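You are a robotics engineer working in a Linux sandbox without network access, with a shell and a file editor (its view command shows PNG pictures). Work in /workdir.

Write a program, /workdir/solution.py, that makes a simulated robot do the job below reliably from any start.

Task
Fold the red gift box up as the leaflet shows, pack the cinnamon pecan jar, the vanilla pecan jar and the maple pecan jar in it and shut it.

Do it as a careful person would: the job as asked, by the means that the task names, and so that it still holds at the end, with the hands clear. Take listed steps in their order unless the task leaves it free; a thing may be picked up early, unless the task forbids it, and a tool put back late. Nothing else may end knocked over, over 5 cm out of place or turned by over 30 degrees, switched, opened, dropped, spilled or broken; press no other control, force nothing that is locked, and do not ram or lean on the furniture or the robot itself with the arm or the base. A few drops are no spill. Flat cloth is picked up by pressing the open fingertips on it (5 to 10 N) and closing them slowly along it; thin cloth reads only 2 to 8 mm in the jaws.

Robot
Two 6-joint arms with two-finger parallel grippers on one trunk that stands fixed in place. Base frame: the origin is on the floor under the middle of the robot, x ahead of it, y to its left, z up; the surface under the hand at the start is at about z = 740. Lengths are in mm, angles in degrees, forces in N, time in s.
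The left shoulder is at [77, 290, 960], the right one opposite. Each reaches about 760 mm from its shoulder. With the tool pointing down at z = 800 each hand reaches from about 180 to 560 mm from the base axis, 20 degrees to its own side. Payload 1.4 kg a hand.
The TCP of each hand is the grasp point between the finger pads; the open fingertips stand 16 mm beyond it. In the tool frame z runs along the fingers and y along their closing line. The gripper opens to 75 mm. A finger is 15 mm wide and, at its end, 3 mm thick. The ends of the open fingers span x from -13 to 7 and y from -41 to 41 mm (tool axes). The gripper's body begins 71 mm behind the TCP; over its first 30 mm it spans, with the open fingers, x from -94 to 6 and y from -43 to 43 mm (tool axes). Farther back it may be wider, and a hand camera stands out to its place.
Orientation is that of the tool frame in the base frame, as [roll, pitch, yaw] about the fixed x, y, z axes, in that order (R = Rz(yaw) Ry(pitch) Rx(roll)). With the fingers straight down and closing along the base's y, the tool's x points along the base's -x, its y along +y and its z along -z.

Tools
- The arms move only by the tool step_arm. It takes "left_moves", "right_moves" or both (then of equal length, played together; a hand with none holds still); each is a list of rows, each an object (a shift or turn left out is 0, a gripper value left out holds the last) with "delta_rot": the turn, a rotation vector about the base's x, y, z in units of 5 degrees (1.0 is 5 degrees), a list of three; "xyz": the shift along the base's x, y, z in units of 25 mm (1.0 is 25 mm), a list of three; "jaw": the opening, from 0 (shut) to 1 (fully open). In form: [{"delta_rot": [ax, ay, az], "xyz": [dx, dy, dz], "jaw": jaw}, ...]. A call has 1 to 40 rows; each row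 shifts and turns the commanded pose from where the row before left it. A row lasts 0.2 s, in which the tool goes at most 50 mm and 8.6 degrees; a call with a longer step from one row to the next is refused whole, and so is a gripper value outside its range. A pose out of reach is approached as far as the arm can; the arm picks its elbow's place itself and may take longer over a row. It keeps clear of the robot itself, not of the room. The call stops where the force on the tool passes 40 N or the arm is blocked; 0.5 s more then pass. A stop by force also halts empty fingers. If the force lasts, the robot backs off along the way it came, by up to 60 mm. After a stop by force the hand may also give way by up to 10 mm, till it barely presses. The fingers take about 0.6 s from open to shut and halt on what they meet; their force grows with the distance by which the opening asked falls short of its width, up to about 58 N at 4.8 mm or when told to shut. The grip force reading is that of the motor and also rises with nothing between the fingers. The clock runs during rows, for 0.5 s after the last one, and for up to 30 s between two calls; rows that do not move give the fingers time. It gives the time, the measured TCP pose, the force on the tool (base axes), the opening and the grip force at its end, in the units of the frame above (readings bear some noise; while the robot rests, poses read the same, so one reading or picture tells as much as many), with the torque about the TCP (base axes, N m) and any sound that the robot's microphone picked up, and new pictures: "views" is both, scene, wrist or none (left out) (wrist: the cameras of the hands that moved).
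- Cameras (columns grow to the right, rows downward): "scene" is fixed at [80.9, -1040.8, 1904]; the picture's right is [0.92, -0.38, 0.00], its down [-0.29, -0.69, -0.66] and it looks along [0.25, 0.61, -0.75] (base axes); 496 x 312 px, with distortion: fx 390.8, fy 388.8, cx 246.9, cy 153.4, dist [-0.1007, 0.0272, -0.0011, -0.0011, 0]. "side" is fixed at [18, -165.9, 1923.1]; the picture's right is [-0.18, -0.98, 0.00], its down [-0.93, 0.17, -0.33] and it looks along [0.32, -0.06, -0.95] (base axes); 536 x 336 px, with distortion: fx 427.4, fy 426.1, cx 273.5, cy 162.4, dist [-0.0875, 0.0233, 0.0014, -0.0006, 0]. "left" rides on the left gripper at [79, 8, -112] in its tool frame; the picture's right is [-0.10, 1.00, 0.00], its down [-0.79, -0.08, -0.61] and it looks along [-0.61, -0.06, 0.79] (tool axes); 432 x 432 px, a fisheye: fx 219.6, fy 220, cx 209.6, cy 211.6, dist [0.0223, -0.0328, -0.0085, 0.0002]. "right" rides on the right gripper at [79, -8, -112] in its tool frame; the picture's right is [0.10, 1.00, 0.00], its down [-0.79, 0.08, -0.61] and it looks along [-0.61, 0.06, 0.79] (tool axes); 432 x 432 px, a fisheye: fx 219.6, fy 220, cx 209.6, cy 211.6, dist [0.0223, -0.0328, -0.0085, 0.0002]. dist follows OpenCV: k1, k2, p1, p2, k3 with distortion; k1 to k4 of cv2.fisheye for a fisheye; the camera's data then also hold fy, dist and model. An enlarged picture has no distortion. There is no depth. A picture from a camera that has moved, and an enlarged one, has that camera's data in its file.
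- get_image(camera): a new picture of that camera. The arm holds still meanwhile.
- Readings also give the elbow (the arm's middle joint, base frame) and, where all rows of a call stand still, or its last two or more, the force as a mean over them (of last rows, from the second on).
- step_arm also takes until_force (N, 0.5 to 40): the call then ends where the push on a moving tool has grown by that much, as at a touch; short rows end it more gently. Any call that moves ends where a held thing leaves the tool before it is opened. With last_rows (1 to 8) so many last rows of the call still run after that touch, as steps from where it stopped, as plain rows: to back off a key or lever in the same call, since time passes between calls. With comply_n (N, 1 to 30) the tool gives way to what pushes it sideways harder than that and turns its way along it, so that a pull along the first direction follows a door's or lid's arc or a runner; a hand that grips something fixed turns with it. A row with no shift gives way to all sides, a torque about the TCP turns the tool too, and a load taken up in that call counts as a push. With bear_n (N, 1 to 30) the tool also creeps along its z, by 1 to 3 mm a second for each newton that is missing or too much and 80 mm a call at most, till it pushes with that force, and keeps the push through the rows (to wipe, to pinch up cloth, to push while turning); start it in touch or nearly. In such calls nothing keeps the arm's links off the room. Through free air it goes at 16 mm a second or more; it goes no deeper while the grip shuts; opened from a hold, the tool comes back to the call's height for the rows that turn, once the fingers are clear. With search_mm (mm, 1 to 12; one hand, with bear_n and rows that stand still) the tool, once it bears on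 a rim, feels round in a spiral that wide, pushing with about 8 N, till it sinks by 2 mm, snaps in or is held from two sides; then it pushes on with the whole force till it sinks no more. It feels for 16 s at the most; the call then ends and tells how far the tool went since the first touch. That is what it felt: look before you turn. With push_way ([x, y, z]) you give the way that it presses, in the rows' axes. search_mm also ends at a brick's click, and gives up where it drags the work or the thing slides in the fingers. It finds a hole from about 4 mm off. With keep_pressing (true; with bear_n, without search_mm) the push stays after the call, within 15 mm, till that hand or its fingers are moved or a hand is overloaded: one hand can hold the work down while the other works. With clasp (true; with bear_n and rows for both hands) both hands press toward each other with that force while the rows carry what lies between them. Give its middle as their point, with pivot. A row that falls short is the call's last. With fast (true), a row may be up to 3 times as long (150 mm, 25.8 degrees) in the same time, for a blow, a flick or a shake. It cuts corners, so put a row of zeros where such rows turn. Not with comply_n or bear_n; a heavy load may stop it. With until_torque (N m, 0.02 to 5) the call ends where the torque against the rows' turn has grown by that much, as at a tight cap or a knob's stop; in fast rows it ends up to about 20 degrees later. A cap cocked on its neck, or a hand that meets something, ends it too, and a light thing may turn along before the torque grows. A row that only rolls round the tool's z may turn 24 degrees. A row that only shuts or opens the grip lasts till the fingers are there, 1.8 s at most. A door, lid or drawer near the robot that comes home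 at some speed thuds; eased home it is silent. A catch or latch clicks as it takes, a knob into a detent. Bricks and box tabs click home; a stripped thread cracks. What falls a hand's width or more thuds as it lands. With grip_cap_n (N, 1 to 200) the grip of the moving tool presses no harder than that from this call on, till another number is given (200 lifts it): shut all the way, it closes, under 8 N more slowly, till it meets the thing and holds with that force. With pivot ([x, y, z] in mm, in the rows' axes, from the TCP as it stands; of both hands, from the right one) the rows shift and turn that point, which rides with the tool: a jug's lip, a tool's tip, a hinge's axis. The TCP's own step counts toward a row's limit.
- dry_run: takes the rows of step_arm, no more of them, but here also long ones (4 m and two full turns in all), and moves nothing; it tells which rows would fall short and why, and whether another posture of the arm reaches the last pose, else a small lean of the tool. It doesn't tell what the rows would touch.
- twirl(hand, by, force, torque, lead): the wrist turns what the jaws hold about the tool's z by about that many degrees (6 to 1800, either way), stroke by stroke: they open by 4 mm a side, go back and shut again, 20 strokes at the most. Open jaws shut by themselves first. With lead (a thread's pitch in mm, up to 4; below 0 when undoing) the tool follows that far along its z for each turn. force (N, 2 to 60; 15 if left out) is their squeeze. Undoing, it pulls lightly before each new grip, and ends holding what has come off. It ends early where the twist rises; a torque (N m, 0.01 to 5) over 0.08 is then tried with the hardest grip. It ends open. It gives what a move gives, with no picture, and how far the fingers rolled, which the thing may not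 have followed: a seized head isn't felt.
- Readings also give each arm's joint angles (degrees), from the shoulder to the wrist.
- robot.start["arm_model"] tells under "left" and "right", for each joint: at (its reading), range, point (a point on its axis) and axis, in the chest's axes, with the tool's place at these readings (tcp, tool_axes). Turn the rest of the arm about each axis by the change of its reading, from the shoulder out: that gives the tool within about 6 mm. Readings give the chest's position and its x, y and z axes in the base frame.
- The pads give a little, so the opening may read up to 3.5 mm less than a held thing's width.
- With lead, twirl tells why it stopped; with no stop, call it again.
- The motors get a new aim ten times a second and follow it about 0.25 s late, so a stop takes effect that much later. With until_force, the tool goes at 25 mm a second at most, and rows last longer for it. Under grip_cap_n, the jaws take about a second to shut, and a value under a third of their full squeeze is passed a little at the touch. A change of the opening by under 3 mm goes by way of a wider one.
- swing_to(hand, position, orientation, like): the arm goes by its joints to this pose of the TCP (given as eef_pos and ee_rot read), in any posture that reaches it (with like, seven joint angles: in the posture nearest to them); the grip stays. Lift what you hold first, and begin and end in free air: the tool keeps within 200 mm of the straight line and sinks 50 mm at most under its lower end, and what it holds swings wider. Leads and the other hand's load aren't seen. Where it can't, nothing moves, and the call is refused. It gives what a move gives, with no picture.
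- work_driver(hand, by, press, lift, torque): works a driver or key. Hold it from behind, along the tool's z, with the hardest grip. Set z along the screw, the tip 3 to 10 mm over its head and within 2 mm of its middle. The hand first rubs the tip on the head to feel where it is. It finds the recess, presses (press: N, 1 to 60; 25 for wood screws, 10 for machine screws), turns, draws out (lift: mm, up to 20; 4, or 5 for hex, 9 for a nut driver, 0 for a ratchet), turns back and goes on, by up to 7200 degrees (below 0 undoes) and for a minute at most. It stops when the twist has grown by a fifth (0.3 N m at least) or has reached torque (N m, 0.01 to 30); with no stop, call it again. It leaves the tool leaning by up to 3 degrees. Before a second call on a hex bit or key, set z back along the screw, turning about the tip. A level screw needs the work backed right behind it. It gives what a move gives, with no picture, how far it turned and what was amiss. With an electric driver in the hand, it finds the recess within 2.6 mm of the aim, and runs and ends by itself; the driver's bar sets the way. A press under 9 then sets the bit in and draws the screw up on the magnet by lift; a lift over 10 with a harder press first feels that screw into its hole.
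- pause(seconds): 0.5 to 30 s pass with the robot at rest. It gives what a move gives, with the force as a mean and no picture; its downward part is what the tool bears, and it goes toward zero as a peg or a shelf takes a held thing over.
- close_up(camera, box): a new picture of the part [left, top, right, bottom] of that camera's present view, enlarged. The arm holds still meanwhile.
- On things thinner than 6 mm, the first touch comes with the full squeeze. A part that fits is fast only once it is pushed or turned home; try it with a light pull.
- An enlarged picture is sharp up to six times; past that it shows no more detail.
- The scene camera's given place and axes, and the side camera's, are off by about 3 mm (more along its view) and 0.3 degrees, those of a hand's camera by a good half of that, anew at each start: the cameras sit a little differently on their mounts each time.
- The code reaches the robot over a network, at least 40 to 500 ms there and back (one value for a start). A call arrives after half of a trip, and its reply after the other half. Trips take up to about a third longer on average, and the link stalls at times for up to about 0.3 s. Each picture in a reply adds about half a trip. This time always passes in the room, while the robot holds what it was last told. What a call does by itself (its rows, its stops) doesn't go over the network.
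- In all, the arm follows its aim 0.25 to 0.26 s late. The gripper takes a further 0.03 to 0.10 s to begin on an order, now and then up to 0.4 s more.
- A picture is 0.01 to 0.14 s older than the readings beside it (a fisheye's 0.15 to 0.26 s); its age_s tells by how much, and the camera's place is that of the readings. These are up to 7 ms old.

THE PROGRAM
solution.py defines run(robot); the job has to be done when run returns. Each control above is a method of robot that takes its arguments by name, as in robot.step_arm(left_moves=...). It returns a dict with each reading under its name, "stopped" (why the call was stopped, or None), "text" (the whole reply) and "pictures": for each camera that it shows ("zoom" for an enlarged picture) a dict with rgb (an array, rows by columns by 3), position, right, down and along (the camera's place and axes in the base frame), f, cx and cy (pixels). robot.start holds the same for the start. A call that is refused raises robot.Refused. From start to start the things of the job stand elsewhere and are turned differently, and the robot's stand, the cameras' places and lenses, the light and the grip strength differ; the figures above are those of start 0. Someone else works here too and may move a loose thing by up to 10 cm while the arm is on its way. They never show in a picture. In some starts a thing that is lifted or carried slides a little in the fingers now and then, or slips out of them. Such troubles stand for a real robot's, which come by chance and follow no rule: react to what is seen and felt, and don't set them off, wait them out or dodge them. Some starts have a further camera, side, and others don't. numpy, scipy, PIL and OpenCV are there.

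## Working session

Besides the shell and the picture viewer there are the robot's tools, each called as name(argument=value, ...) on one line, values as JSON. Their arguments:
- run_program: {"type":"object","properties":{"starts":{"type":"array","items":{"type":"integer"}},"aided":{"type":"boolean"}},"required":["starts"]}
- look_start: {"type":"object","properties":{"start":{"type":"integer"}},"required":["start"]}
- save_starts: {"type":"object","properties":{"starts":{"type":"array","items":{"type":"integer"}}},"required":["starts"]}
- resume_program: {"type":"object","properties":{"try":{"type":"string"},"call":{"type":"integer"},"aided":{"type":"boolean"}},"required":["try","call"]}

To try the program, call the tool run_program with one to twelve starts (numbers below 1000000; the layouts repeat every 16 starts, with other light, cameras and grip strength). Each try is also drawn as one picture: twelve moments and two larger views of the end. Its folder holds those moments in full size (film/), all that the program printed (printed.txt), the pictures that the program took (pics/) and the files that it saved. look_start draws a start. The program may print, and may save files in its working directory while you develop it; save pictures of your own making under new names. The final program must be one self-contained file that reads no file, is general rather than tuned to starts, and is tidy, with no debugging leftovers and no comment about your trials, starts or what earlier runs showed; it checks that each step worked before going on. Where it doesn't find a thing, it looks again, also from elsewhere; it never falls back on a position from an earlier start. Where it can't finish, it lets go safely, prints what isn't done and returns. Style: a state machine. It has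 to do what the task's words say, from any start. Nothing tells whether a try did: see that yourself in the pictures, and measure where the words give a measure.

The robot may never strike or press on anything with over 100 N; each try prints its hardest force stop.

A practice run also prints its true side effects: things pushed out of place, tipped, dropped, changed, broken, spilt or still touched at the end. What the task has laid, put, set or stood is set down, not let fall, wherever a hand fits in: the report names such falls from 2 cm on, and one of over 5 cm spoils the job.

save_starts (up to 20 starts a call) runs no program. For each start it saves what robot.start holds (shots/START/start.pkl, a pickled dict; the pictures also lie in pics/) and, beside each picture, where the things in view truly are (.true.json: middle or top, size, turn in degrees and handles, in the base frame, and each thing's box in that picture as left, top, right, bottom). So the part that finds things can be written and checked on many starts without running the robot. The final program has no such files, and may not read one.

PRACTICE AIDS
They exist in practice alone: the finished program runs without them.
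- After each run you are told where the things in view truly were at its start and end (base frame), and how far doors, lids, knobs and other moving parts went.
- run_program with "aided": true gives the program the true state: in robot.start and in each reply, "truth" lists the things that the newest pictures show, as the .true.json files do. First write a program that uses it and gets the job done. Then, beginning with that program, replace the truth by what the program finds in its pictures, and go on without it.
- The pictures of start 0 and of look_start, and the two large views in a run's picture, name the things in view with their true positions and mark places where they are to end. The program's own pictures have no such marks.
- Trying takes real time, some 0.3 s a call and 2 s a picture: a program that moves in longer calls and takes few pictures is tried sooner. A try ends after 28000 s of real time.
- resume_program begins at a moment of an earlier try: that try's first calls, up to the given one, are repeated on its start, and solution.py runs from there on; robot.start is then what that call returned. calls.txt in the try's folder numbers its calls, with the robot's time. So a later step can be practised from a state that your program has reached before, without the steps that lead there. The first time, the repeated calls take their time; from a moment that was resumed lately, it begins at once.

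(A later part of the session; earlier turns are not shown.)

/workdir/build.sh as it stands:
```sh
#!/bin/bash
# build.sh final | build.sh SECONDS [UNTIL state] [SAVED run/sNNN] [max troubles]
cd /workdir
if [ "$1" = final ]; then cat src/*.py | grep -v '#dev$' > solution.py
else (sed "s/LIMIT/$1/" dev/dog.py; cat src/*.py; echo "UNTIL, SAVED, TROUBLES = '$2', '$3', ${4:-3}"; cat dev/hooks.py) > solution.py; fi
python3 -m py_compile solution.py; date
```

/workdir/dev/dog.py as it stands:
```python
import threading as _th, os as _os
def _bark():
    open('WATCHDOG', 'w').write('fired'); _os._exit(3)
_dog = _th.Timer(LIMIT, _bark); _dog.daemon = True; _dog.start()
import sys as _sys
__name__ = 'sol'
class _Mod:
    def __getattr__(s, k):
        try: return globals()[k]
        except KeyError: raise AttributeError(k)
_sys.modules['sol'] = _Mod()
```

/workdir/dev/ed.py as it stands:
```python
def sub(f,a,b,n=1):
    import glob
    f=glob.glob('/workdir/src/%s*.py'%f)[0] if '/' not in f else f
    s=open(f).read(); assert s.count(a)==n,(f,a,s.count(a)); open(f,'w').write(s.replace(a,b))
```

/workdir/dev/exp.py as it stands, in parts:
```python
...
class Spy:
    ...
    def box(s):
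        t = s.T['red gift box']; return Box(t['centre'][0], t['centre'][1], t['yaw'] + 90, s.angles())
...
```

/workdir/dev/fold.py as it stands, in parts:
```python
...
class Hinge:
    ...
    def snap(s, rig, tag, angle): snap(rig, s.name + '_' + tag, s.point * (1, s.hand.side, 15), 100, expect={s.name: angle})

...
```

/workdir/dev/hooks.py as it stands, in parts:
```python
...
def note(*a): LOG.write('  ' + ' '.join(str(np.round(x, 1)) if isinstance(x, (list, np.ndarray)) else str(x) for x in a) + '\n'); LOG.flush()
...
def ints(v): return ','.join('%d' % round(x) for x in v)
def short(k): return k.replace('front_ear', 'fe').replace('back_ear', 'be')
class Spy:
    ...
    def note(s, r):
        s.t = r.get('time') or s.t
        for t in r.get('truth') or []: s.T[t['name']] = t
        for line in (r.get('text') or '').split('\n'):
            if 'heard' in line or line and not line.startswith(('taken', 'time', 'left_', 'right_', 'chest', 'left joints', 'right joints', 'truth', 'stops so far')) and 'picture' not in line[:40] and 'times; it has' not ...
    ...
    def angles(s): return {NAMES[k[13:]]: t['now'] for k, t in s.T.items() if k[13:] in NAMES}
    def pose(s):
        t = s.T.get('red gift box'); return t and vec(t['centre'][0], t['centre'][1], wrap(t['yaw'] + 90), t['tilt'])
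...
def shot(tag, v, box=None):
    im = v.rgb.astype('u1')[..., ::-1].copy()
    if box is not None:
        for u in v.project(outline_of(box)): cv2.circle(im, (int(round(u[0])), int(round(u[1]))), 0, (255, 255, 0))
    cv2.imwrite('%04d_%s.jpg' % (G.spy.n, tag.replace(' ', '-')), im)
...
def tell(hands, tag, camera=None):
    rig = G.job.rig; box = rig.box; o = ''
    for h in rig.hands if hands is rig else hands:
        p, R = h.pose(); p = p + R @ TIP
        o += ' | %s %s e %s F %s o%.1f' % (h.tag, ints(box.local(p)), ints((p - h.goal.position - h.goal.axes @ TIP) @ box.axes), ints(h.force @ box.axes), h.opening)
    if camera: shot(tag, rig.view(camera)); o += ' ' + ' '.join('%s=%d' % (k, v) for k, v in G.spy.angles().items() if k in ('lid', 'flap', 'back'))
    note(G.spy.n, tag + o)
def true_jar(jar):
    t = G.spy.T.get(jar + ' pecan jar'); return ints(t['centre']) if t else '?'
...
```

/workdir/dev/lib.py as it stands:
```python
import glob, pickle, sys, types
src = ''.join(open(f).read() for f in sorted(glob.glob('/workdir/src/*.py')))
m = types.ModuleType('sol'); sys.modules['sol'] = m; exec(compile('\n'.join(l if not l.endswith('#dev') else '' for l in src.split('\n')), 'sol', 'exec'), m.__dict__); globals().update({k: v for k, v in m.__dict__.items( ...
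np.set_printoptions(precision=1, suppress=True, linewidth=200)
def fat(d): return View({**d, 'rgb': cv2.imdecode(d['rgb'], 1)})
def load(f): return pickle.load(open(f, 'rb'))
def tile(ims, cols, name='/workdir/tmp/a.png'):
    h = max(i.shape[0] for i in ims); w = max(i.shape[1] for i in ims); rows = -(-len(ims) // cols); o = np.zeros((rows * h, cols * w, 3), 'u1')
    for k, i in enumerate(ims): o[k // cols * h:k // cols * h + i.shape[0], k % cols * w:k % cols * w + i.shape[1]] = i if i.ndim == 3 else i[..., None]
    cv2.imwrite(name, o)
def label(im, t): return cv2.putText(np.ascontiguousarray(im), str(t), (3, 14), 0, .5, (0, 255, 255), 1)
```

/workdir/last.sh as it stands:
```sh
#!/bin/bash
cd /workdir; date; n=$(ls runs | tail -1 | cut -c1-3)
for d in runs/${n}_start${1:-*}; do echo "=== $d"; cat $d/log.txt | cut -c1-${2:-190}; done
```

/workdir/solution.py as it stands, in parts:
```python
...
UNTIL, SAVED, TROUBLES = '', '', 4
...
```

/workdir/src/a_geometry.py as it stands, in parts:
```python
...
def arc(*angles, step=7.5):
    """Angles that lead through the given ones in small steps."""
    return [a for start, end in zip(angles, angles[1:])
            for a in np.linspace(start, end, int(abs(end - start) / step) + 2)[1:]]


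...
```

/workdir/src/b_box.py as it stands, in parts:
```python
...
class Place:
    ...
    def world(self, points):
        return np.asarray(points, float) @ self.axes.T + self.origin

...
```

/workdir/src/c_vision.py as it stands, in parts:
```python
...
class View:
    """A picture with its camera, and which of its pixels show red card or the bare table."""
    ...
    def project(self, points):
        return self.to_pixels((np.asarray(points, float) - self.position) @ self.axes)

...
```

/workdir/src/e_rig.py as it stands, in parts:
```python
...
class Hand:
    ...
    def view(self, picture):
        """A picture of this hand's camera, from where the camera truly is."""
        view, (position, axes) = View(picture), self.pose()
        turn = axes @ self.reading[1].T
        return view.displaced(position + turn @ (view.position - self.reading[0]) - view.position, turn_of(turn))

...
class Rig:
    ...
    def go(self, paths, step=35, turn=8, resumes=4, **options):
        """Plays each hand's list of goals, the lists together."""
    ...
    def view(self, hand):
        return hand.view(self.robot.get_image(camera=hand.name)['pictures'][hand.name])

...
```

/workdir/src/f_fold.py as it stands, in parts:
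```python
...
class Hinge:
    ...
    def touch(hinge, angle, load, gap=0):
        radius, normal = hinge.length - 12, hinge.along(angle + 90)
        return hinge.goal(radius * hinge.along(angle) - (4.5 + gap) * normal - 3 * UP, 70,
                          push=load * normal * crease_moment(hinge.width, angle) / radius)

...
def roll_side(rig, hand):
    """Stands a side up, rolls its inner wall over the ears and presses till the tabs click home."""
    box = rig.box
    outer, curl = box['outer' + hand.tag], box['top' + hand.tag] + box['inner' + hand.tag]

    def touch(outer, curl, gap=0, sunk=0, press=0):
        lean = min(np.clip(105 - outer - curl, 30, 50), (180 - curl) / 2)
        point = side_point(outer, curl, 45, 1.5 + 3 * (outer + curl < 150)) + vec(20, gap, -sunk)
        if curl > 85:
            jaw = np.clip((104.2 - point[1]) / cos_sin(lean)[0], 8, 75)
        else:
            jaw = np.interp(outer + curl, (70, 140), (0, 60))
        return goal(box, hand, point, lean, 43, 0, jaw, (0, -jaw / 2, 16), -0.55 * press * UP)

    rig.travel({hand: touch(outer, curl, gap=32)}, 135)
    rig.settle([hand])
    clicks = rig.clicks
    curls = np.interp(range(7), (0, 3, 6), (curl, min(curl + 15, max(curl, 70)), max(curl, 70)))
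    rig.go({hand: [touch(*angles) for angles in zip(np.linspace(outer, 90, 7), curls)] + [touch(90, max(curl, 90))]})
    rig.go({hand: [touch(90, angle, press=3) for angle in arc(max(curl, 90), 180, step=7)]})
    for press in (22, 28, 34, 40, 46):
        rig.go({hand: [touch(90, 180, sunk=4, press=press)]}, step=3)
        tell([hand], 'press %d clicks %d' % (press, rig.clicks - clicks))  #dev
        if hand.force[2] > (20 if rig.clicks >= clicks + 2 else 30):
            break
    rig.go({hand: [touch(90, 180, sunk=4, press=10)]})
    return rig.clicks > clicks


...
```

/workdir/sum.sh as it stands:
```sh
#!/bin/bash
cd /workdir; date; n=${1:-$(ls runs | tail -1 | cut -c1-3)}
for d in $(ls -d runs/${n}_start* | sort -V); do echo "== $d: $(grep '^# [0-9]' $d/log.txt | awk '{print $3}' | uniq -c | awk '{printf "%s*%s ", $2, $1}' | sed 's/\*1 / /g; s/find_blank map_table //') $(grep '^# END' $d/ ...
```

```bash
cd /workdir; ./sum.sh
```

```text
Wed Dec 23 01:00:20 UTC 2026
== runs/069_start1: clear_jars*9  # END clear_jars t=141 real=151 cpu=17
  !! putting the jars out of the way: the cinnamon jar is not where it was	# 35 clear_jars
  !! putting the jars out of the way: the cinnamon jar is not where it was	# 62 clear_jars
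  !! putting the jars out of the way: the cinnamon jar is not where it was	# 97 clear_jars
  !! putting the jars out of the way: there is no room to put a jar aside	# 116 clear_jars
  !! putting the jars out of the way: there is no room to put a jar aside	# END clear_jars
== runs/069_start4: clear_jars*4 place_blank*2 front_wall*5  # END stopped t=178 real=187 cpu=9
  !! putting the jars out of the way: stopped in row 4 (left hand): the force on the tool passed its limit at 45 N	# 35 clear_jars
  !! raising the front wall: the right hand cannot reach	# 101 front_wall
  !! raising the front wall: the right hand cannot reach	# 119 front_wall
  !! raising the front wall: the right hand cannot reach	# 139 front_wall
  !! raising the front wall: the right hand cannot reach	# 157 front_wall
== runs/069_start7: clear_jars*2 place_blank*2 front_wall*4 front_ears*3 back_ears*4  # END stopped t=301 real=329 cpu=9
  !! raising the front wall: stopped in row 16 (right hand): the force on the tool passed its limit at 45 N	# 117 front_wall
  !! folding the front ears in: out of reach	# 131 front_ears
  !! folding the back ears in: the left hand cannot reach	# 167 back_ears
  !! folding the back ears in: the left hand cannot reach	# 187 back_ears
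  !! folding the back ears in: the left hand cannot reach	# 207 back_ears
== runs/069_start9: clear_jars*3 place_blank*2 front_wall*4 front_ears*2 back_ears*6 side_walls*4 lock_sides*7  # END stopped t=568 real=664 cpu=16
  !! locking the side walls: the right hand cannot reach	# 323 lock_sides
  !! locking the side walls: the right hand cannot reach	# 333 lock_sides
  !! locking the side walls: the right hand cannot reach	# 343 lock_sides
  !! locking the side walls: the right hand cannot reach	# 353 lock_sides
  !! locking the side walls: the right hand cannot reach	# 363 lock_sides
== runs/069_start12: clear_jars*2 place_blank*5 front_wall*5 front_ears*2 back_ears*7 side_walls*5 lock_sides*5  # END stopped t=615 real=713 cpu=16
  !! folding the front ears in: out of reach	# 203 front_ears
  !! locking the side walls: the right hand cannot reach	# 377 lock_sides
  !! locking the side walls: the right hand cannot reach	# 387 lock_sides
  !! locking the side walls: the right hand cannot reach	# 397 lock_sides
  !! locking the side walls: the right hand cannot reach	# 407 lock_sides
```

```bash
cd /workdir
sed -n '/^# [0-9]* front_ears/,/^# 323/p' runs/069_start9/log.txt | cut -c1-170 | grep -v rocked; grep -h -E "miss|OOR" runs/069_start{4,7,12}/log.txt | awk '!s[substr($0,1,22)]++' | cut -c1-170; cat dev/fake.py
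```

```text
# 136 front_ears t=196 real=194
  139 aim  err 2,-6,0 L162/0.99(2,4,-2) R181/0.94(2,-1,-2) 
  144 grip front ears | L -53,134,42 e 0,0,1 F -4,2,6 o2.6 | R -50,-135,42 e 3,-1,1 F -3,-1,0 o2.7
  153 look 376,12,0 err 4,-5,0 L341/0.96(0,-3,1) R338/0.97(0,3,1) feL=87/84 feR=87/84
# 153 front_ears t=232 real=239
# 153 back_ears t=232 real=239
  156 aim  err 4,-5,0 L149/0.98(2,1,0) 
  level [1.2]
  172 look 376,13,0 err 4,-6,0 L149/0.98(0,-1,-2) beL=16/16
# 172 back_ears t=269 real=280
  175 aim  err 4,-6,0 L161/0.97(0,-1,5) 
  180 grip panel | L 83,122,38 e 1,-4,0 F 0,0,-2 o2.1
  181 bent | L 83,77,44 e 1,-2,4 F -4,3,5 o2.0
  185 look 378,14,-1 err 4,-5,0 L333/0.96(0,2,-3) R341/0.97(0,-2,0) beL=61/59
# 185 back_ears t=292 real=306
  188 aim  err 4,-5,0 R147/0.94(1,1,2) 
  level [1.5]
  203 look 378,13,-1 err 4,-4,0 R148/0.95(0,1,-2) beR=17/17
# 203 back_ears t=328 real=345
  206 aim  err 4,-4,0 R183/0.93(1,1,2) 
  209 grip panel | R 84,-122,36 e 2,3,0 F 0,0,0 o2.1
  210 bent | R 84,-77,41 e 2,3,2 F -4,-3,5 o2.0
  214 look 382,14,-1 err 5,-4,0 L337/0.96(0,1,0) R336/0.97(0,-1,-1) beR=59/60
# 214 back_ears t=348 real=371
  217 aim  err 5,-4,0 L148/0.98(1,-1,1) R145/0.94(0,1,1) 
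  222 over | L 80,64,9 e -2,3,1 F -5,5,13 o0.0 | R 79,-64,11 e -3,-3,2 F -2,-3,6 o0.0
  227 look 382,13,-1 err 4,-4,0 L351/0.96(-1,0,0) R352/0.97(0,0,-1) beL=92/92 beR=91/92
# 227 back_ears t=370 real=393
# 227 side_walls t=370 real=393
  230 aim  err 4,-4,0 L163/0.98(1,-1,1) R184/0.93(-1,2,2) 
  level [1.5 1.5]
  246 look 381,13,-1 err 3,-4,0 L147/0.99(0,0,-2) R147/0.96(0,-1,-1) innerL=12/12 innerR=11/11
# 246 side_walls t=404 real=434
  249 aim  err 3,-4,0 L154/0.98(0,1,1) R160/0.93(0,1,1) 
  level [0.1 1.7]
  268 look 381,14,-1 err 3,-3,0 L149/0.98(0,0,-1) R144/0.96(0,0,-1) innerL=17/17 innerR=17/16
# 268 side_walls t=438 real=467
  271 aim  err 3,-3,0 L270/0.95(1,0,3) R265/0.83(0,0,1) 
  275 grip panel | L 0,201,42 e 0,-2,-1 F 3,2,-1 o2.0 | R -2,-201,45 e -2,3,2 F 2,0,0 o2.0
  276 sides up | L 0,109,123 e 0,6,-1 F -4,4,-1 o2.0 | R -3,-109,124 e -3,-5,0 F -3,-5,-1 o2.0
  280 look 384,15,-2 err 5,-2,-1 L350/0.95(0,1,-3) R332/0.96(0,-1,-2) outerL=34/35 innerL=20/18 outerR=39/40 innerR=15/14
# 280 side_walls t=460 real=493
# 280 lock_sides t=460 real=493
  283 aim  err 5,-2,-1 R162/0.94(0,0,-1) L214/0.98(1,2,-2) 
  289 grip right back ear | R 97,-100,31 e 1,0,3 F -2,-1,2 o2.1
  292 grip left back ear | L 57,102,52 e 0,2,3 F -2,1,0 o1.8
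  298 look 420,4,-4 err 7,-4,2 L110/0.99(0,-1,2) R270/0.95(5,1,0) 
  303 grip right ears | R 3,-99,16 e 1,1,2 F -3,-2,7 o2.2
  306 look 420,3,-4 err 7,-5,2 L173/0.99(0,1,-1) feL=91/84
   > 311 stopped in row 2 (left hand): the held thing left the tool; the commanded pose is now the measured one
  312 press 22 clicks 0 | L 20,101,17 e 0,2,-1 F -7,4,24 o10.6
  313 press 28 clicks 0 | L 15,102,11 e -5,2,-7 F -2,4,21 o12.6
  314 press 34 clicks 0 | L 14,103,9 e -6,3,-8 F 1,1,23 o12.5
  315 press 40 clicks 0 | L 13,103,7 e -7,4,-10 F 3,1,23 o12.0
  316 press 46 clicks 0 | L 12,106,6 e -8,6,-12 F 8,-4,22 o10.9
  323 look 319,194,-46 err 7,-1,0 L193/0.98(-1,1,2) R220/0.85(0,-3,2) back=42/43 outerL=53/50 innerL=118/100 feL=91/84 beL=90/81 outerR=15 innerR=15
# 323 lock_sides t=528 real=605
  miss right [320.   50.4 770.3   1.   24.3  87.6  53.2   0.    0.  -20. ] [ 49.9  85.   15.4  88.   71.  -43. ]
  miss right [327.   48.4 771.3   1.   28.   87.9  53.2   0.    0.  -20. ] [ 48.6  87.7  11.   88.   68.7 -45.5]
  miss right [331.   46.5 769.1   0.7  24.3  88.3  53.2   0.    0.  -20. ] [ 49.2  78.6  28.3  86.7  71.5 -44.4]
  miss right [338.3  44.5 770.7   0.5  24.3  88.8  53.2   0.    0.  -20. ] [ 48.7  81.3  22.   87.8  71.8 -45.4]
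   > 131 left hand OOR: row 1 (row 1: joint 6 at its end (1 is at the shoulder); short by 7.0 mm and 1.0 degrees)
   > 135 left hand OOR: row 2 (row 2: joint 6 at its end (1 is at the shoulder); short by 22.0 mm and 5.0 degrees)
  miss left [444.2 -10.  765.4  16.5 -10.7  -3.2  40.    0.    0.  -20. ] [ 43.7  86.4  10.7  84.9 108.8  37. ]
  miss left [444.7 -10.6 765.3  16.5 -10.7  -3.2  40.    0.    0.  -20. ] [ 44.   86.6  10.5  84.8 108.8  37.3]
  miss left [444.5 -12.9 763.8  16.5 -10.7  -3.   40.    0.    0.  -20. ] [ 44.3  81.   22.   78.6 108.8  37.7]
   > 203 right hand OOR: row 9 (row 9: the arm would meet the other arm; short by 4.0 mm and 7.0 degrees)
  miss right [478.7 -43.4 881.    0.    0.   -0.4  30.    0.    0.    0. ] [28.2 74.   9.5 88.  89.  26.8]
  miss right [478.4 -43.  852.4   0.    0.3  -0.5  30.    0.    0.    0. ] [28.3 81.9  2.  88.  88.8 26.9]
  miss right [478.6 -42.9 881.    0.    0.4  -0.5  30.    0.    0.    0. ] [28.3 76.5  4.6 88.  88.8 27. ]
  miss right [478.5 -43.  852.4   0.    0.4  -0.5  30.    0.    0.    0. ] [28.3 82.   2.  88.  88.8 27. ]
# offline kinematic check: python3 dev/fake.py [x y yaw]  (runs solution.py with a fake robot)
import sys, pickle, os
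os.chdir('/workdir/tmp'); FAKE = True
exec(open('/workdir/solution.py').read())
from scipy.spatial import cKDTree
import builtins
def print(*a): builtins.print(*a)
def _box(lo, hi, g=9):
    ax = [np.linspace(a, b, max(2, int((b - a) / g) + 1)) for a, b in zip(lo, hi)]; P = np.stack(np.meshgrid(*ax), -1).reshape(-1, 3)
    return P[((P == lo) | (P == hi)).any(1)]
OUT = np.array([(6.5,16),(-7,16),(-38.5,-21),(-54.5,-37),(-70.5,-46),(-91.5,-52),(-91.5,-62),(6.5,-62)], float)
_f = np.concatenate([np.linspace(a, b, int(np.linalg.norm(b - a) / 3) + 2) for a, b in zip(OUT, np.roll(OUT, -1, 0))] + [np.array([(x, z) for x in range(-90, 6, 7) for z in range(-60, 16, 7) if cv2.pointPolygonTest(OUT.astype('f4'), (x, z), False) > 0])])
def cloud(name, w):
    t = np.interp(-_f[:, 1], (-16, 12, 54), (3, 8.5, 25)); sg = 1 if name == 'left' else -1
    parts = {'finger': np.concatenate([np.c_[_f[:, 0], s * (w / 2 + k * t), _f[:, 1]] for s in (1, -1) for k in (0, 1)]),
      'body': np.r_[_box(V(-94, -48, -85), V(6, 48, -62)), _box(V(-92, -w / 2 - 25, -72), V(6, w / 2 + 25, -60))],
      'motor': np.array([(-44 + r * np.cos(a), r * np.sin(a), z) for z in range(-270, -80, 10) for r in [32 if z > -170 else 45] for a in np.arange(0, 6.28, .3)]),
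      'camera': np.r_[np.linspace((-14, 0, -105), (80, 8 * sg, -118), 14), _box(V(72, 8 * sg - 14, -140), V(104, 8 * sg + 14, -106))]}
    return np.concatenate(list(parts.values())), np.concatenate([[k] * len(v) for k, v in parts.items()])
class Fake:
    Refused = RuntimeError
    def __init__(s):
        s.start = pickle.load(open('/workdir/shots/9/start.pkl', 'rb')); s.r = {k: v for k, v in s.start.items() if k not in ('pictures', 'truth')}; s.r['text'] = ''
        s.arm = {h: Arm(s.start['arm_model'][h], s.start['chest position']) for h in HANDS}; s.p = {h: read_pose(s.r, h) for h in HANDS}
        s.q = {h: s.arm[h].at.copy() for h in HANDS}; s.w = dict.fromkeys(HANDS, 75.); s.t = 0; s.box = None; s.worst = {}
    def note(s, k, d, what):
        if d < s.worst.get(k, (1e9,))[0]: s.worst[k] = (round(float(d)), what)
    def clouds(s):
        C = {}
        for h in HANDS:
            P, lab = cloud(h, s.w[h]); C[h] = (P @ s.p[h][1].T + s.p[h][0], lab, P)
        return C
    def check(s):
        C = s.clouds(); L = {}
        for h in HANDS:
            P, lab, T = C[h]; m = T[:, 2] < -5; k = np.argmin(P[m, 2]); s.note('table', P[m, 2][k] - TABLE, h[0] + lab[m][k])
            d = np.hypot(np.maximum(P[:, 0] - 155, 0), np.maximum(np.abs(P[:, 2] - 812) - 23, 0)); s.note('beam', d.min(), h[0] + lab[d.argmin()])
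            J = s.arm[h].fk(s.q[h])[2]; L[h] = np.r_[np.linspace(J[2], J[3], 12), np.linspace(J[3], J[4], 4)]
            m = np.minimum(s.q[h] - s.arm[h].range[:, 0], s.arm[h].range[:, 1] - s.q[h]); s.note('joint', m.min(), h[0] + str(m.argmin()))
        d, i = cKDTree(C['left'][0]).query(C['right'][0]); k = d.argmin(); s.note('hands', d[k], C['left'][1][i[k]] + '/' + C['right'][1][k])
        s.note('hands', cKDTree(L['left']).query(L['right'])[0].min() - 90, 'arms')
        for a, b in (HANDS, HANDS[::-1]): s.note('hands', cKDTree(C[a][0]).query(L[b])[0].min() - 45, 'hand/arm')
    def card(s, box, skip=()):
        pl = box.placed(); out = []
        for h, (P, lab, T) in s.clouds().items():
            for i, n in enumerate(PANELS):
                if n in skip: continue
                q = (P - pl[1][i]) @ pl[0][i]; poly = np.array(PANELS[n][3], 'f4'); near = np.flatnonzero((np.abs(q[:, 2]) < 9) & (q[:, :2] > poly.min(0) - 9).all(1) & (q[:, :2] < poly.max(0) + 9).all(1))
                if not len(near): continue
                d = np.array([np.hypot(max(abs(q[k, 2]) - 1.5, 0), max(-cv2.pointPolygonTest(poly, (float(q[k, 0]), float(q[k, 1])), True), 0)) for k in near])
                if d.min() < 5: k = near[d < max(d.min() + .1, 2)]; out.append('%s:%s-%s %d z%d..%d' % (h[0], lab[near[d.argmin()]], n, d.min(), T[k, 2].min(), T[k, 2].max()))
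        return out
    def step_arm(s, left_moves=None, right_moves=None, **kw):
        M = {h: m for h, m in zip(HANDS, (left_moves, right_moves)) if m}
        for k in range(len(left_moves or right_moves)):
            for h, m in M.items():
                r = m[k]; s.p[h] = s.p[h][0] + 25 * np.array(r['xyz']), rv(5 * np.array(r['delta_rot'])) @ s.p[h][1]; s.w[h] = 75 * r['jaw']
                s.q[h], miss = s.arm[h].ik(*s.p[h], s.q[h])
                if np.linalg.norm(r['xyz']) > 2 or np.linalg.norm(r['delta_rot']) > 1.72: print('ROW TOO LONG')
            s.check(); s.t += .2
        for h, (P, _, _) in s.clouds().items():
            s.r[h + '_eef_pos'] = s.p[h][0]; s.r[h + '_ee_rot'] = Rot.from_matrix(s.p[h][1]).as_euler('xyz', degrees=True); s.r[h + '_opening'] = s.w[h]
            s.r[h + '_joint angles'] = np.insert(s.q[h], 2, 0); s.r[h + '_force'] = [0, 0, max(0, 744 - P[:, 2].min()) * 12]
        s.t += .8; s.r['time'] = s.t; return dict(s.r)
    def pause(s, seconds): return dict(s.r)
    def report(s, tag, box):
        lim = {'table': 6, 'beam': 25, 'joint': 8, 'hands': 25}
        print('%-14s t=%d' % (tag, s.t), ' '.join('%s=%d(%s)' % (k, *v) for k, v in s.worst.items() if v[0] < lim[k]), '|', ', '.join(s.card(box))); s.worst = {}
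fake = Fake(); POSE = [float(a) for a in sys.argv[1:4]] or [388, 30, 8]
def begin(robot, saved=None):
    rig = Rig(robot); rig.box = Box(*POSE); robot.box = lambda: rig.box; robot.angles = lambda: rig.box.ang; robot.n = 0; return rig
def snap(rig, tag, *a, expect={}, **k): rig.box.ang.update(expect); fake.report(tag, rig.box)
def tell(*a, **k): pass
keep = record = relook = tell
Hand.STIFF = Hand.STIFF * 1e6
Rig.land = lambda s, hands, drop, force: s.shift({h: -drop * UP for h in hands})
run(fake)
```

```bash
cd /workdir; grep -v "^ *>.*left the tool" runs/045_start9/log.txt | cut -c1-210 | head -32; grep -n "^def roll" -A26 runs/045_start9/solution.py | cut -c1-250 | head -48; sed -n 300,322p runs/069_start9/calls.txt | tr '\n' ';'; ls runs/069_start9/film
```

```text
   rollL179 | l 20,97,22 e 0,-2,0 F 0,-1,2 o9 | r 2,-98,14 e 0,2,0 F -1,0,1 o1
# 272 rollL179 t 444.0 box 393 1 742 -2 0 bearL=90 bearR=89 fearL=90 fearR=89 innerL=121 innerR=13 outerL=90 outerR=39 topL=57
   rollL180 | l 18,97,16 e -2,-2,-2 F 5,-2,11 o9 | r 4,-97,14 e 0,2,0 F 0,1,0 o1
# 275 rollL180 t 447.4 box 394 1 742 -2 0 bearL=89 bearR=89 fearL=89 fearR=89 innerL=107 innerR=13 outerL=89 outerR=39 topL=72
   rollL180 | l 15,100,14 e -5,0,-4 F 3,-3,12 o9 | r 3,-97,14 e 0,2,0 F 0,0,0 o1
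# 277 rollL180 t 448.9 box 393 1 742 -2 0 bearL=89 bearR=89 fearL=89 fearR=89 innerL=106 innerR=13 outerL=89 outerR=39 topL=73
   rollL180 | l 14,100,12 e -6,0,-5 F 2,-1,16 o9 | r 4,-97,14 e 0,2,0 F 0,0,0 o1
# 279 rollL180 t 450.4 box 393 1 742 -2 0 bearL=89 bearR=89 fearL=89 fearR=89 innerL=100 innerR=13 outerL=89 outerR=39 topL=79
   > 280 heard: click, click
   rfree | l 19,97,17 e -1,-3,-1 F 2,-1,7 o9 | r -8,-93,97 e 8,7,3 F 1,-1,-2 o9
# 283 rfree t 455.1 box 393 1 742 -2 0 bearL=89 bearR=89 fearL=89 fearR=86 innerL=100 innerR=14 outerL=89 outerR=35 topL=80
   rollR179 | l 20,97,18 e 0,-2,0 F 0,-1,0 o9 | r 19,-97,22 e -1,2,0 F 0,1,6 o9
# 290 rollR179 t 469.8 box 393 2 741 -2 0 bearL=89 bearR=89 fearL=89 fearR=89 innerL=99 innerR=106 outerL=89 outerR=89 topL=80 topR=74
   > 291 heard: click, click
   rollR180 | l 20,96,18 e 0,-3,0 F 0,0,1 o9 | r 12,-99,14 e -8,1,-3 F 0,1,18 o9
# 292 rollR180 t 471.6 box 392 1 742 -2 0 back=83 bearL=89 bearR=89 fearL=89 fearR=89 innerL=99 innerR=99 outerL=89 outerR=89 topL=80 topR=81
   rollR180 | l 21,97,18 e 0,-3,0 F 0,0,1 o9 | r 10,-100,12 e -10,0,-6 F 1,2,17 o9
# 294 rollR180 t 473.1 box 392 1 741 -2 0 back=83 bearL=89 bearR=89 fearL=89 fearR=89 innerL=99 innerR=98 outerL=89 outerR=89 topL=80 topR=81
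   rollR180 | l 21,97,18 e 0,-3,0 F -1,0,0 o9 | r 9,-100,11 e -11,-1,-6 F 3,3,21 o9
# 296 rollR180 t 474.6 box 392 1 741 -2 0 back=83 bearL=89 bearR=89 fearL=89 fearR=89 innerL=99 innerR=98 outerL=89 outerR=89 topL=80 topR=82
   open | l -68,223,138 e 12,-7,8 F -3,1,-1 o0 | r -82,-231,129 e -2,-1,-1 F -2,-1,0 o0
# 303 open t 484.0 box 437 -2 741 -1 0 bearL=89 fearL=89 fearR=89 innerL=100 innerR=98 outerL=89 outerR=89 topL=79 topR=81
KEEP open 303
   jar | l 83,239,13 e 1,0,0 F 0,0,2 o47 | r -84,-231,129 e -1,-1,-1 F -1,0,0 o0
   set | l 1,-66,20 e 6,-3,4 F -1,0,0 o47
   packed | l -4,-63,96 e 1,0,0 F 0,0,-2 o57
# 316 packed t 505.1 box 304 -217 753 -6 11 back=83 bearL=89 bearR=89 front=87 innerR=98 topL=79 topR=81
   jar | l 262,461,13 e 2,0,0 F -1,0,3 o47
   > 322 left hand out of reach, approached as far as the arm can: row 17 (row 17: the arm would meet the other arm; short by 14.0 mm and 2.0 degrees)
TROUBLE out of reach
   trouble | l 34,67,92 e -10,-14,-3 F -1,0,-1 o47 | r 44,-10,129 e -3,-2,-1 F -1,0,2 o0
# 323 trouble t 518.9 box 300 -336 758 16 18 back=83 bearL=89 fearL=89 flap=-1 front=87 innerL=100 outerL=89 topL=79 topR=81 wingL=2
513:def roll(rig, h, between=None):
514-    box = rig.box; k = h.name[0].upper(); outer0, curl0 = box.ang['outer' + k], box.ang['top' + k] + box.ang['inner' + k]
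515-    def g(outer, curl, gap=0, jaw=None, down=0, press=0):
516-        lean = min(np.clip(105 - outer - curl, 30, 50), (180 - curl) / 2); p = flap_point(outer, curl, 45, 1.5 + 3 * (outer + curl < 150)) + V(20, gap, -down)
517-        w = np.clip((104.2 - p[1]) / cs(lean)[0], 8, 75) if curl > 85 else np.interp(outer + curl, (70, 140), (0, 60))
518-        return goal(box, h, p, lean, 43, jaw=w if jaw is None else jaw, on=(0, -w / 2, 16), push=-.55 * press * UP)
519-    def see(outer, curl): snap(rig, 'roll%s%d' % (k, curl), (0, 90 * h.side, 40), 70, ('scene' if h.side < 0 else 'side',), expect={'outer' + k: outer, 'top' + k: curl / 2, 'inner' + k: curl / 2})
520-    rig.travel({h: g(outer0, curl0, 32)}, 135)
521-    rig.go({h: [g(a, c) for a, c in zip(np.linspace(outer0, 90, 7), np.interp(range(7), (0, 3, 6), (curl0, curl0 + 15, 70)))] + [g(90, 90)]})
522-    if between: between()
523-    rig.go({h: [g(90, c, press=3) for c in list(range(95, 141, 7)) + list(range(145, 181, 7))]}); see(90, 179)
524-    for press in (22, 28, 34):
525-        rig.go({h: [g(90, 180, down=4, press=press)]}, step=3); see(90, 180)
526-        if h.force[2] > 24: break
527-    rig.go({h: [g(90, 180, down=4, press=10)]})
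528-
529-def wings(rig, closure=41):
530-    box = rig.box; hands = list(rig.hands.values())
531-    def g(h, wing, lid, jaw=0, off=0):
532-        k = 'wing' + h.name[0].upper(); Q, t = frames({'back': box.ang['back'], 'lid': lid, k: wing})[k]
533-        R = box.R @ Q @ ry(90) @ rx(-30 * h.side) @ rz(-90 * h.side) @ DOWN
534-        return box.world(Q @ V(196, 133 * h.side, 0) + t) - (16 + off) * R[:, 2], R, jaw, np.zeros(3)
535-    rig.travel({h: g(h, 0, 0, 40, 35) for h in hands}, 150)
536-    rig.go({h: [g(h, 0, 0, 40)] + [g(h, 0, 0)] * 4 for h in hands}); snap(rig, 'wings0', (50, 0, 120))
537-    rig.go({h: [g(h, a, 0) for a in np.linspace(0, 96, 13)] for h in hands}); snap(rig, 'wings96', (50, 0, 120), expect=dict(wingL=96, wingR=96))
538-    rig.go({h: [g(h, 96, a) for a in np.linspace(0, closure, 6)] for h in hands}); snap(rig, 'lid35', (50, 0, 120), expect=dict(lid=closure))
539-    rig.go({h: [g(h, 92, closure, 16)] * 3 + [g(h, 92, closure, 16, 45)] for h in hands})
300 489.3 s step_arm;301 491.4 s step_arm;302 493.9 s step_arm;303 495.5 s step_arm;304 496.5 s step_arm;305 498.1 s step_arm;306 498.4 s get_image;307 502.5 s step_arm;308 503.5 s step_arm;309 506.4 s step_arm;310 509.8 s step_arm;311 511.8 s step_arm;312 513.0 s step_arm;313 514.5 s step_arm;314 515.5 s step_arm;315 516.5 s step_arm;316 517.6 s step_arm;317 519.5 s step_arm;318 521.1 s step_arm;319 522.5 s step_arm;320 525.1 s step_arm;321 528.0 s step_arm;322 528.3 s get_image;00_0s.png
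01_34s.png
02_53s.png
03_92s.png
04_131s.png
05_165s.png
06_233s.png
07_292s.png
08_404s.png
09_531s.png
10_551s.png
11_571s.png
```

```bash
cd /workdir; python3 - <<'E'
import sys; sys.path.insert(0,'dev')
from ed import sub
sub('dev/hooks.py',"def true_jar(","""def snap(tag, at=(0, 0, 40), size=110):
    sp = G.spy; rig = G.job.rig
    if not SAVED: return
    for c in ('scene', 'side'):
        try:
            v = View(sp.get_image(camera=c)['pictures'][c]) if c not in G.cams else G.cams[c]; G.cams[c] = v
            p = rig.box.world(at); u = v.project(p); r = size * v.focal[0] / np.linalg.norm(p - v.position)
            shot(tag + '_' + c, View(sp.close_up(camera=c, box=[int(x) for x in (*(u - r), *(u + r))])['pictures']['zoom']))
        except Exception as e: pass
    for h in rig.hands: shot(tag + '_' + h.tag, rig.view(h))
    tell(rig, tag); p = sp.pose(); note('   true', '' if p is None else ints(p), ' '.join('%s=%d' % (short(k), round(v)) for k, v in sorted(sp.angles().items())))
G.cams = {}
def true_jar(""")
sub('f',"""    clicks = rig.clicks
""","""    clicks = rig.clicks
    snap('roll0', (0, 70 * hand.side, 50))  #dev
""")
sub('f',"""    rig.go({hand: [touch(90, angle, press=3) for angle in arc(max(curl, 90), 180, step=7)]})
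""","""    snap('roll90', (0, 70 * hand.side, 50))  #dev
    rig.go({hand: [touch(90, angle, press=3) for angle in arc(max(curl, 90), 180, step=7)]})
    snap('roll180', (0, 70 * hand.side, 50))  #dev
""")
sub('f',"""        tell([hand], 'press %d clicks %d' % (press, rig.clicks - clicks))  #dev
""","""        tell([hand], 'press %d clicks %d' % (press, rig.clicks - clicks))  #dev
        snap('press', (0, 70 * hand.side, 50))  #dev
""")
E
./build.sh 600 pack_jars 069_start9/s280 0
```

```text
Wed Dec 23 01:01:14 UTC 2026
```

resume_program(try="069_start9", call=280, aided=true)

```text
start 9: the program did not end by itself; ended at 476 s after 10 calls; force stops 0; side effects: gift box right back ear is still touched; picture: runs/070_start9/film.png
truly, at the start (base frame, mm): red gift box middle [388.0, 30.0, 741.0], turned -82.0 degrees; cinnamon pecan jar middle [518.0, 240.0, 761.0], turned -59.0 degrees; red gift box inside top [392.0, 31.0, 743.0], turned -82.0 degrees; vanilla pecan jar middle [604.0, 217.0, 761.0], turned 11.0 degrees; maple pecan jar middle [361.0, -273.0, 761.0], turned -90.0 degrees; red gift box right front ear middle [319.0, -106.0, 741.0], turned to -0.0 degrees (shut 90.0, open 0.0); red gift box right outer wall middle [407.0, -104.0, 741.0], turned to -0.0 degrees (shut 90.0, open 0.0); red gift box front wall middle [300.0, 18.0, 741.0], turned to 0.0 degrees (shut 90.0, open 0.0); red gift box right wall top middle [412.0, -140.0, 741.0], turned to 0.0 degrees (shut 90.0, open 0.0); red gift box right inner wall middle [417.0, -175.0, 741.0], turned to 0.0 degrees (shut 90.0, open 0.0); red gift box right back ear middle [492.0, -81.0, 741.0], turned to 0.0 degrees (shut 90.0, open 0.0); large flame ring middle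 [355.0, 380.0, 749.0], turned -81.0 degrees; red gift box back wall middle [476.0, 43.0, 741.0], turned to -0.0 degrees (shut 90.0, open 0.0); red gift box left front ear middle [284.0, 142.0, 741.0], turned to -0.0 degrees (shut 90.0, open 0.0); red gift box left outer wall middle [369.0, 165.0, 741.0], turned to -0.0 degrees (shut 90.0, open 0.0); red gift box right lid wing middle [579.0, -60.0, 741.0], turned to 0.0 degrees (shut 90.0, open 0.0)
truly, at the end (base frame, mm): red gift box middle [382.0, 19.0, 741.0], turned -90.0 degrees; cinnamon pecan jar middle [518.0, 240.0, 761.0], turned -59.0 degrees; red gift box inside top [386.0, 19.0, 743.0], turned -90.0 degrees; vanilla pecan jar middle [581.0, 345.0, 761.0], turned 21.0 degrees; maple pecan jar middle [359.0, -351.0, 761.0], turned -100.0 degrees; red gift box right back ear middle [433.0, -81.0, 781.0], turned to 90.7 degrees (shut 90.0, open 0.0); red gift box left back ear middle [435.0, 117.0, 781.0], turned to 92.1 degrees (shut 90.0, open 0.0); red gift box right outer wall middle [381.0, -110.0, 762.0], turned to 38.6 degrees (shut 90.0, open 0.0); red gift box right wall top middle [380.0, -138.0, 784.0], turned to -1.3 degrees (shut 90.0, open 0.0); red gift box left outer wall middle [383.0, 149.0, 759.0], turned to 33.0 degrees (shut 90.0, open 0.0); red gift box left lid wing middle [504.0, 134.0, 843.0], turned to 0.2 degrees (shut 90.0, open 0.0); red gift box left wall top middle [383.0, 179.0, 779.0], turned to 0.0 degrees (shut 90.0, open 0.0); red gift box right front ear middle [341.0, -84.0, 778.0], turned to 84.1 degrees (shut 90.0, open 0.0); red gift box right inner wall middle [380.0, -160.0, 812.0], turned to 15.7 degrees (shut 90.0, open 0.0); red gift box right lid wing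 middle [502.0, -98.0, 843.0], turned to 1.3 degrees (shut 90.0, open 0.0); red gift box left front ear middle [342.0, 121.0, 778.0], turned to 84.0 degrees (shut 90.0, open 0.0)
truly, parts that move: red gift box right front ear turns from 90 (shut) to 0 (open) degrees: -0 at the start, -27.8 to 162.5 on the way, 84.1 at the end; red gift box right outer wall turns from 90 (shut) to 0 (open) degrees: -0 at the start, -0.4 to 86.4 on the way, 38.6 at the end; red gift box front wall turns from 90 (shut) to 0 (open) degrees: 0 at the start, 0 to 148 on the way, 75.9 at the end; red gift box right wall top turns from 90 (shut) to 0 (open) degrees: 0 at the start, -3.4 to 8.7 on the way, -1.3 at the end; red gift box right inner wall turns from 90 (shut) to 0 (open) degrees: 0 at the start, 0 to 45.7 on the way, 15.7 at the end; red gift box right back ear turns from 90 (shut) to 0 (open) degrees: 0 at the start, 0 to 172 on the way, 90.7 at the end; red gift box back wall turns from 90 (shut) to 0 (open) degrees: -0 at the start, -0.5 to 0.1 on the way, -0.2 at the end; red gift box left front ear turns from 90 (shut) to 0 (open) degrees: -0 at the start, -27.8 to 161 on the way, 84 at the end
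```

```bash
cd /workdir; ./last.sh | grep -v "press .* clicks" | head -50
```

```text
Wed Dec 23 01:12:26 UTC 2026
=== runs/070_start9
# 281 lock_sides t=462 real=1
  284 aim  err 5,-2,-1 R164/0.94(0,0,-1) L221/0.98(1,1,-2) 
  288 grip right back ear | R 97,-99,28 e 1,1,0 F -6,-3,0 o1.9
```

```bash
cd /workdir; sed -i 's/; _dog.start()//' dev/dog.py; sed -i 's/^    import sys, types; _m = .*/    _dog.start()/' dev/hooks.py; ./build.sh 600 pack_jars 069_start9/s280 0
```

```text
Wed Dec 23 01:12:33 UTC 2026
```

resume_program(try="069_start9", call=280, aided=true)

```text
start 9: the program crashed; ended at 461 s after 0 calls; force stops 0; side effects: none; picture: runs/071_start9/film.png
truly, at the start (base frame, mm): red gift box middle [388.0, 30.0, 741.0], turned -82.0 degrees; cinnamon pecan jar middle [518.0, 240.0, 761.0], turned -59.0 degrees; red gift box inside top [392.0, 31.0, 743.0], turned -82.0 degrees; vanilla pecan jar middle [604.0, 217.0, 761.0], turned 11.0 degrees; maple pecan jar middle [361.0, -273.0, 761.0], turned -90.0 degrees; red gift box right front ear middle [319.0, -106.0, 741.0], turned to -0.0 degrees (shut 90.0, open 0.0); red gift box right outer wall middle [407.0, -104.0, 741.0], turned to -0.0 degrees (shut 90.0, open 0.0); red gift box front wall middle [300.0, 18.0, 741.0], turned to 0.0 degrees (shut 90.0, open 0.0); red gift box right wall top middle [412.0, -140.0, 741.0], turned to 0.0 degrees (shut 90.0, open 0.0); red gift box right inner wall middle [417.0, -175.0, 741.0], turned to 0.0 degrees (shut 90.0, open 0.0); red gift box right back ear middle [492.0, -81.0, 741.0], turned to 0.0 degrees (shut 90.0, open 0.0); large flame ring middle [355.0, 380.0, 749.0], turned -81.0 degrees; red gift box back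 wall middle [476.0, 43.0, 741.0], turned to -0.0 degrees (shut 90.0, open 0.0); red gift box left front ear middle [284.0, 142.0, 741.0], turned to -0.0 degrees (shut 90.0, open 0.0); red gift box left outer wall middle [369.0, 165.0, 741.0], turned to -0.0 degrees (shut 90.0, open 0.0); red gift box right lid wing middle [579.0, -60.0, 741.0], turned to 0.0 degrees (shut 90.0, open 0.0)
truly, at the end (base frame, mm): red gift box middle [379.0, 17.0, 742.0], turned -91.0 degrees; cinnamon pecan jar middle [518.0, 240.0, 761.0], turned -59.0 degrees; red gift box inside top [383.0, 17.0, 743.0], turned -91.0 degrees; vanilla pecan jar middle [581.0, 345.0, 761.0], turned 21.0 degrees; maple pecan jar middle [359.0, -351.0, 761.0], turned -100.0 degrees; red gift box right inner wall middle [375.0, -160.0, 814.0], turned to 15.6 degrees (shut 90.0, open 0.0); red gift box left inner wall middle [383.0, 199.0, 808.0], turned to 18.5 degrees (shut 90.0, open 0.0); red gift box right wall top middle [375.0, -139.0, 786.0], turned to -1.3 degrees (shut 90.0, open 0.0); red gift box left wall top middle [383.0, 177.0, 781.0], turned to 0.0 degrees (shut 90.0, open 0.0); red gift box left front ear middle [342.0, 121.0, 778.0], turned to 84.1 degrees (shut 90.0, open 0.0); red gift box right front ear middle [337.0, -84.0, 778.0], turned to 84.1 degrees (shut 90.0, open 0.0); red gift box left outer wall middle [382.0, 148.0, 760.0], turned to 34.6 degrees (shut 90.0, open 0.0); red gift box right outer wall middle [376.0, -111.0, 763.0], turned to 40.0 degrees (shut 90.0, open 0.0); red gift box left back ear middle [469.0, 114.0, 767.0], turned to 92.1 degrees (shut 90.0, open 0.0); red gift box right back ear middle [464.0, -84.0, 767.0], turned to 91.6 degrees (shut 90.0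, open 0.0); red gift box front wall middle [315.0, 19.0, 773.0], turned to 75.9 degrees (shut 90.0, open 0.0)
truly, parts that move: red gift box right front ear turns from 90 (shut) to 0 (open) degrees: -0 at the start, -0 to 84.1 on the way, 84.1 at the end; red gift box right outer wall turns from 90 (shut) to 0 (open) degrees: -0 at the start, -0 to 40 on the way, 40 at the end; red gift box front wall turns from 90 (shut) to 0 (open) degrees: 0 at the start, 0 to 75.9 on the way, 75.9 at the end; red gift box right wall top turns from 90 (shut) to 0 (open) degrees: 0 at the start, -1.3 to 0 on the way, -1.3 at the end; red gift box right inner wall turns from 90 (shut) to 0 (open) degrees: 0 at the start, 0 to 15.6 on the way, 15.6 at the end; red gift box right back ear turns from 90 (shut) to 0 (open) degrees: 0 at the start, 0 to 91.6 on the way, 91.6 at the end; red gift box back wall turns from 90 (shut) to 0 (open) degrees: -0 at the start, -0 to -0 on the way, -0 at the end; red gift box left front ear turns from 90 (shut) to 0 (open) degrees: -0 at the start, -0 to 84.1 on the way, 84.1 at the end
Traceback (most recent call last):
  File "solution.py", line 1839, in run
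    job, state, troubled, sp.n = pickle.load(open('/workdir/runs/%s.pkl' % SAVED, 'rb')); job.rig.robot = sp; job.rig.take(sp.pause(seconds=.5)); job.visits.clear()
                                 ~~~~~~~~~~~^^^^^^^^^^^^^^^^^^^^^^^^^^^^^^^^^^^^^^^^^^^^
ModuleNotFoundError: No module named '<run_path>'
```

```bash
cd /workdir; ./last.sh | grep -v "press .* clicks" | head -50
```

```text
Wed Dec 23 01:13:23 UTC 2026
=== runs/071_start9
```

```bash
cd /workdir; sed -i "s/^    _dog.start()/    _dog.start(); import sys, types; _m = types.ModuleType('x'); _m.__dict__.update(globals()); sys.modules['<run_path>'] = sys.modules['sol'] = _m/" dev/hooks.py; sed -i "s/sys.modules\['sol'\] = m;/sys.modules['sol'] = sys.modules['<run_path>'] = m;/" dev/lib.py; ./build.sh 600 pack_jars 069_start9/s280 0
```

```text
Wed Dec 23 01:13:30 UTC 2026
```

resume_program(try="069_start9", call=280, aided=true)

```text
start 9: the program ran to its end; ended at 548 s after 81 calls; force stops 0; side effects: gift box right inner is still touched; picture: runs/072_start9/film.png
truly, at the start (base frame, mm): red gift box middle [388.0, 30.0, 741.0], turned -82.0 degrees; cinnamon pecan jar middle [518.0, 240.0, 761.0], turned -59.0 degrees; red gift box inside top [392.0, 31.0, 743.0], turned -82.0 degrees; vanilla pecan jar middle [604.0, 217.0, 761.0], turned 11.0 degrees; maple pecan jar middle [361.0, -273.0, 761.0], turned -90.0 degrees; red gift box right front ear middle [319.0, -106.0, 741.0], turned to -0.0 degrees (shut 90.0, open 0.0); red gift box right outer wall middle [407.0, -104.0, 741.0], turned to -0.0 degrees (shut 90.0, open 0.0); red gift box front wall middle [300.0, 18.0, 741.0], turned to 0.0 degrees (shut 90.0, open 0.0); red gift box right wall top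 middle [412.0, -140.0, 741.0], turned to 0.0 degrees (shut 90.0, open 0.0); red gift box right inner wall middle [417.0, -175.0, 741.0], turned to 0.0 degrees (shut 90.0, open 0.0); red gift box right back ear middle [492.0, -81.0, 741.0], turned to 0.0 degrees (shut 90.0, open 0.0); large flame ring middle [355.0, 380.0, 749.0], turned -81.0 degrees; red gift box back wall middle [476.0, 43.0, 741.0], turned to -0.0 degrees (shut 90.0, open 0.0); red gift box left front ear middle [284.0, 142.0, 741.0], turned to -0.0 degrees (shut 90.0, open 0.0); red gift box left outer wall middle [369.0, 165.0, 741.0], turned to -0.0 degrees (shut 90.0, open 0.0); red gift box right lid wing middle [579.0, -60.0, 741.0], turned to 0.0 degrees (shut 90.0, open 0.0)
truly, at the end (base frame, mm): red gift box middle [283.0, 221.0, 741.0], turned -126.0 degrees; cinnamon pecan jar middle [518.0, 240.0, 761.0], turned -59.0 degrees; red gift box inside top [286.0, 219.0, 743.0], turned -126.0 degrees; vanilla pecan jar middle [581.0, 345.0, 761.0], turned 21.0 degrees; maple pecan jar middle [359.0, -351.0, 761.0], turned -100.0 degrees; red gift box tuck flap middle [451.0, 100.0, 879.0], turned to -1.2 degrees (shut 90.0, open 0.0); red gift box lid middle [400.0, 137.0, 823.0], turned to -0.9 degrees (shut 90.0, open 0.0); red gift box left lid wing middle [469.0, 230.0, 823.0], turned to -1.2 degrees (shut 90.0, open 0.0); red gift box right lid wing middle [332.0, 43.0, 824.0], turned to 1.2 degrees (shut 90.0, open 0.0); red gift box left back ear middle [395.0, 269.0, 781.0], turned to 80.1 degrees (shut 90.0, open 0.0); red gift box back wall middle [348.0, 174.0, 764.0], turned to 43.3 degrees (shut 90.0, open 0.0); red gift box left inner wall middle [352.0, 317.0, 813.0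], turned to 71.6 degrees (shut 90.0, open 0.0); red gift box right back ear middle [275.0, 104.0, 781.0], turned to 89.3 degrees (shut 90.0, open 0.0); red gift box left wall top middle [368.0, 339.0, 795.0], turned to 29.7 degrees (shut 90.0, open 0.0); red gift box left outer wall middle [356.0, 322.0, 767.0], turned to 50.0 degrees (shut 90.0, open 0.0); red gift box left front ear middle [312.0, 327.0, 777.0], turned to 84.1 degrees (shut 90.0, open 0.0)
truly, parts that move: red gift box right front ear turns from 90 (shut) to 0 (open) degrees: -0 at the start, -0 to 89.9 on the way, 83.8 at the end; red gift box right outer wall turns from 90 (shut) to 0 (open) degrees: -0 at the start, -0 to 40 on the way, 29.6 at the end; red gift box front wall turns from 90 (shut) to 0 (open) degrees: 0 at the start, 0 to 79.2 on the way, 79.2 at the end; red gift box right wall top turns from 90 (shut) to 0 (open) degrees: 0 at the start, -1.3 to 0 on the way, -1.1 at the end; red gift box right inner wall turns from 90 (shut) to 0 (open) degrees: 0 at the start, 0 to 16.1 on the way, 16.1 at the end; red gift box right back ear turns from 90 (shut) to 0 (open) degrees: 0 at the start, 0 to 91.6 on the way, 89.3 at the end; red gift box back wall turns from 90 (shut) to 0 (open) degrees: -0 at the start, -0.2 to 90.9 on the way, 43.3 at the end; red gift box left front ear turns from 90 (shut) to 0 (open) degrees: -0 at the start, -0 to 91 on the way, 84.1 at the end
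```

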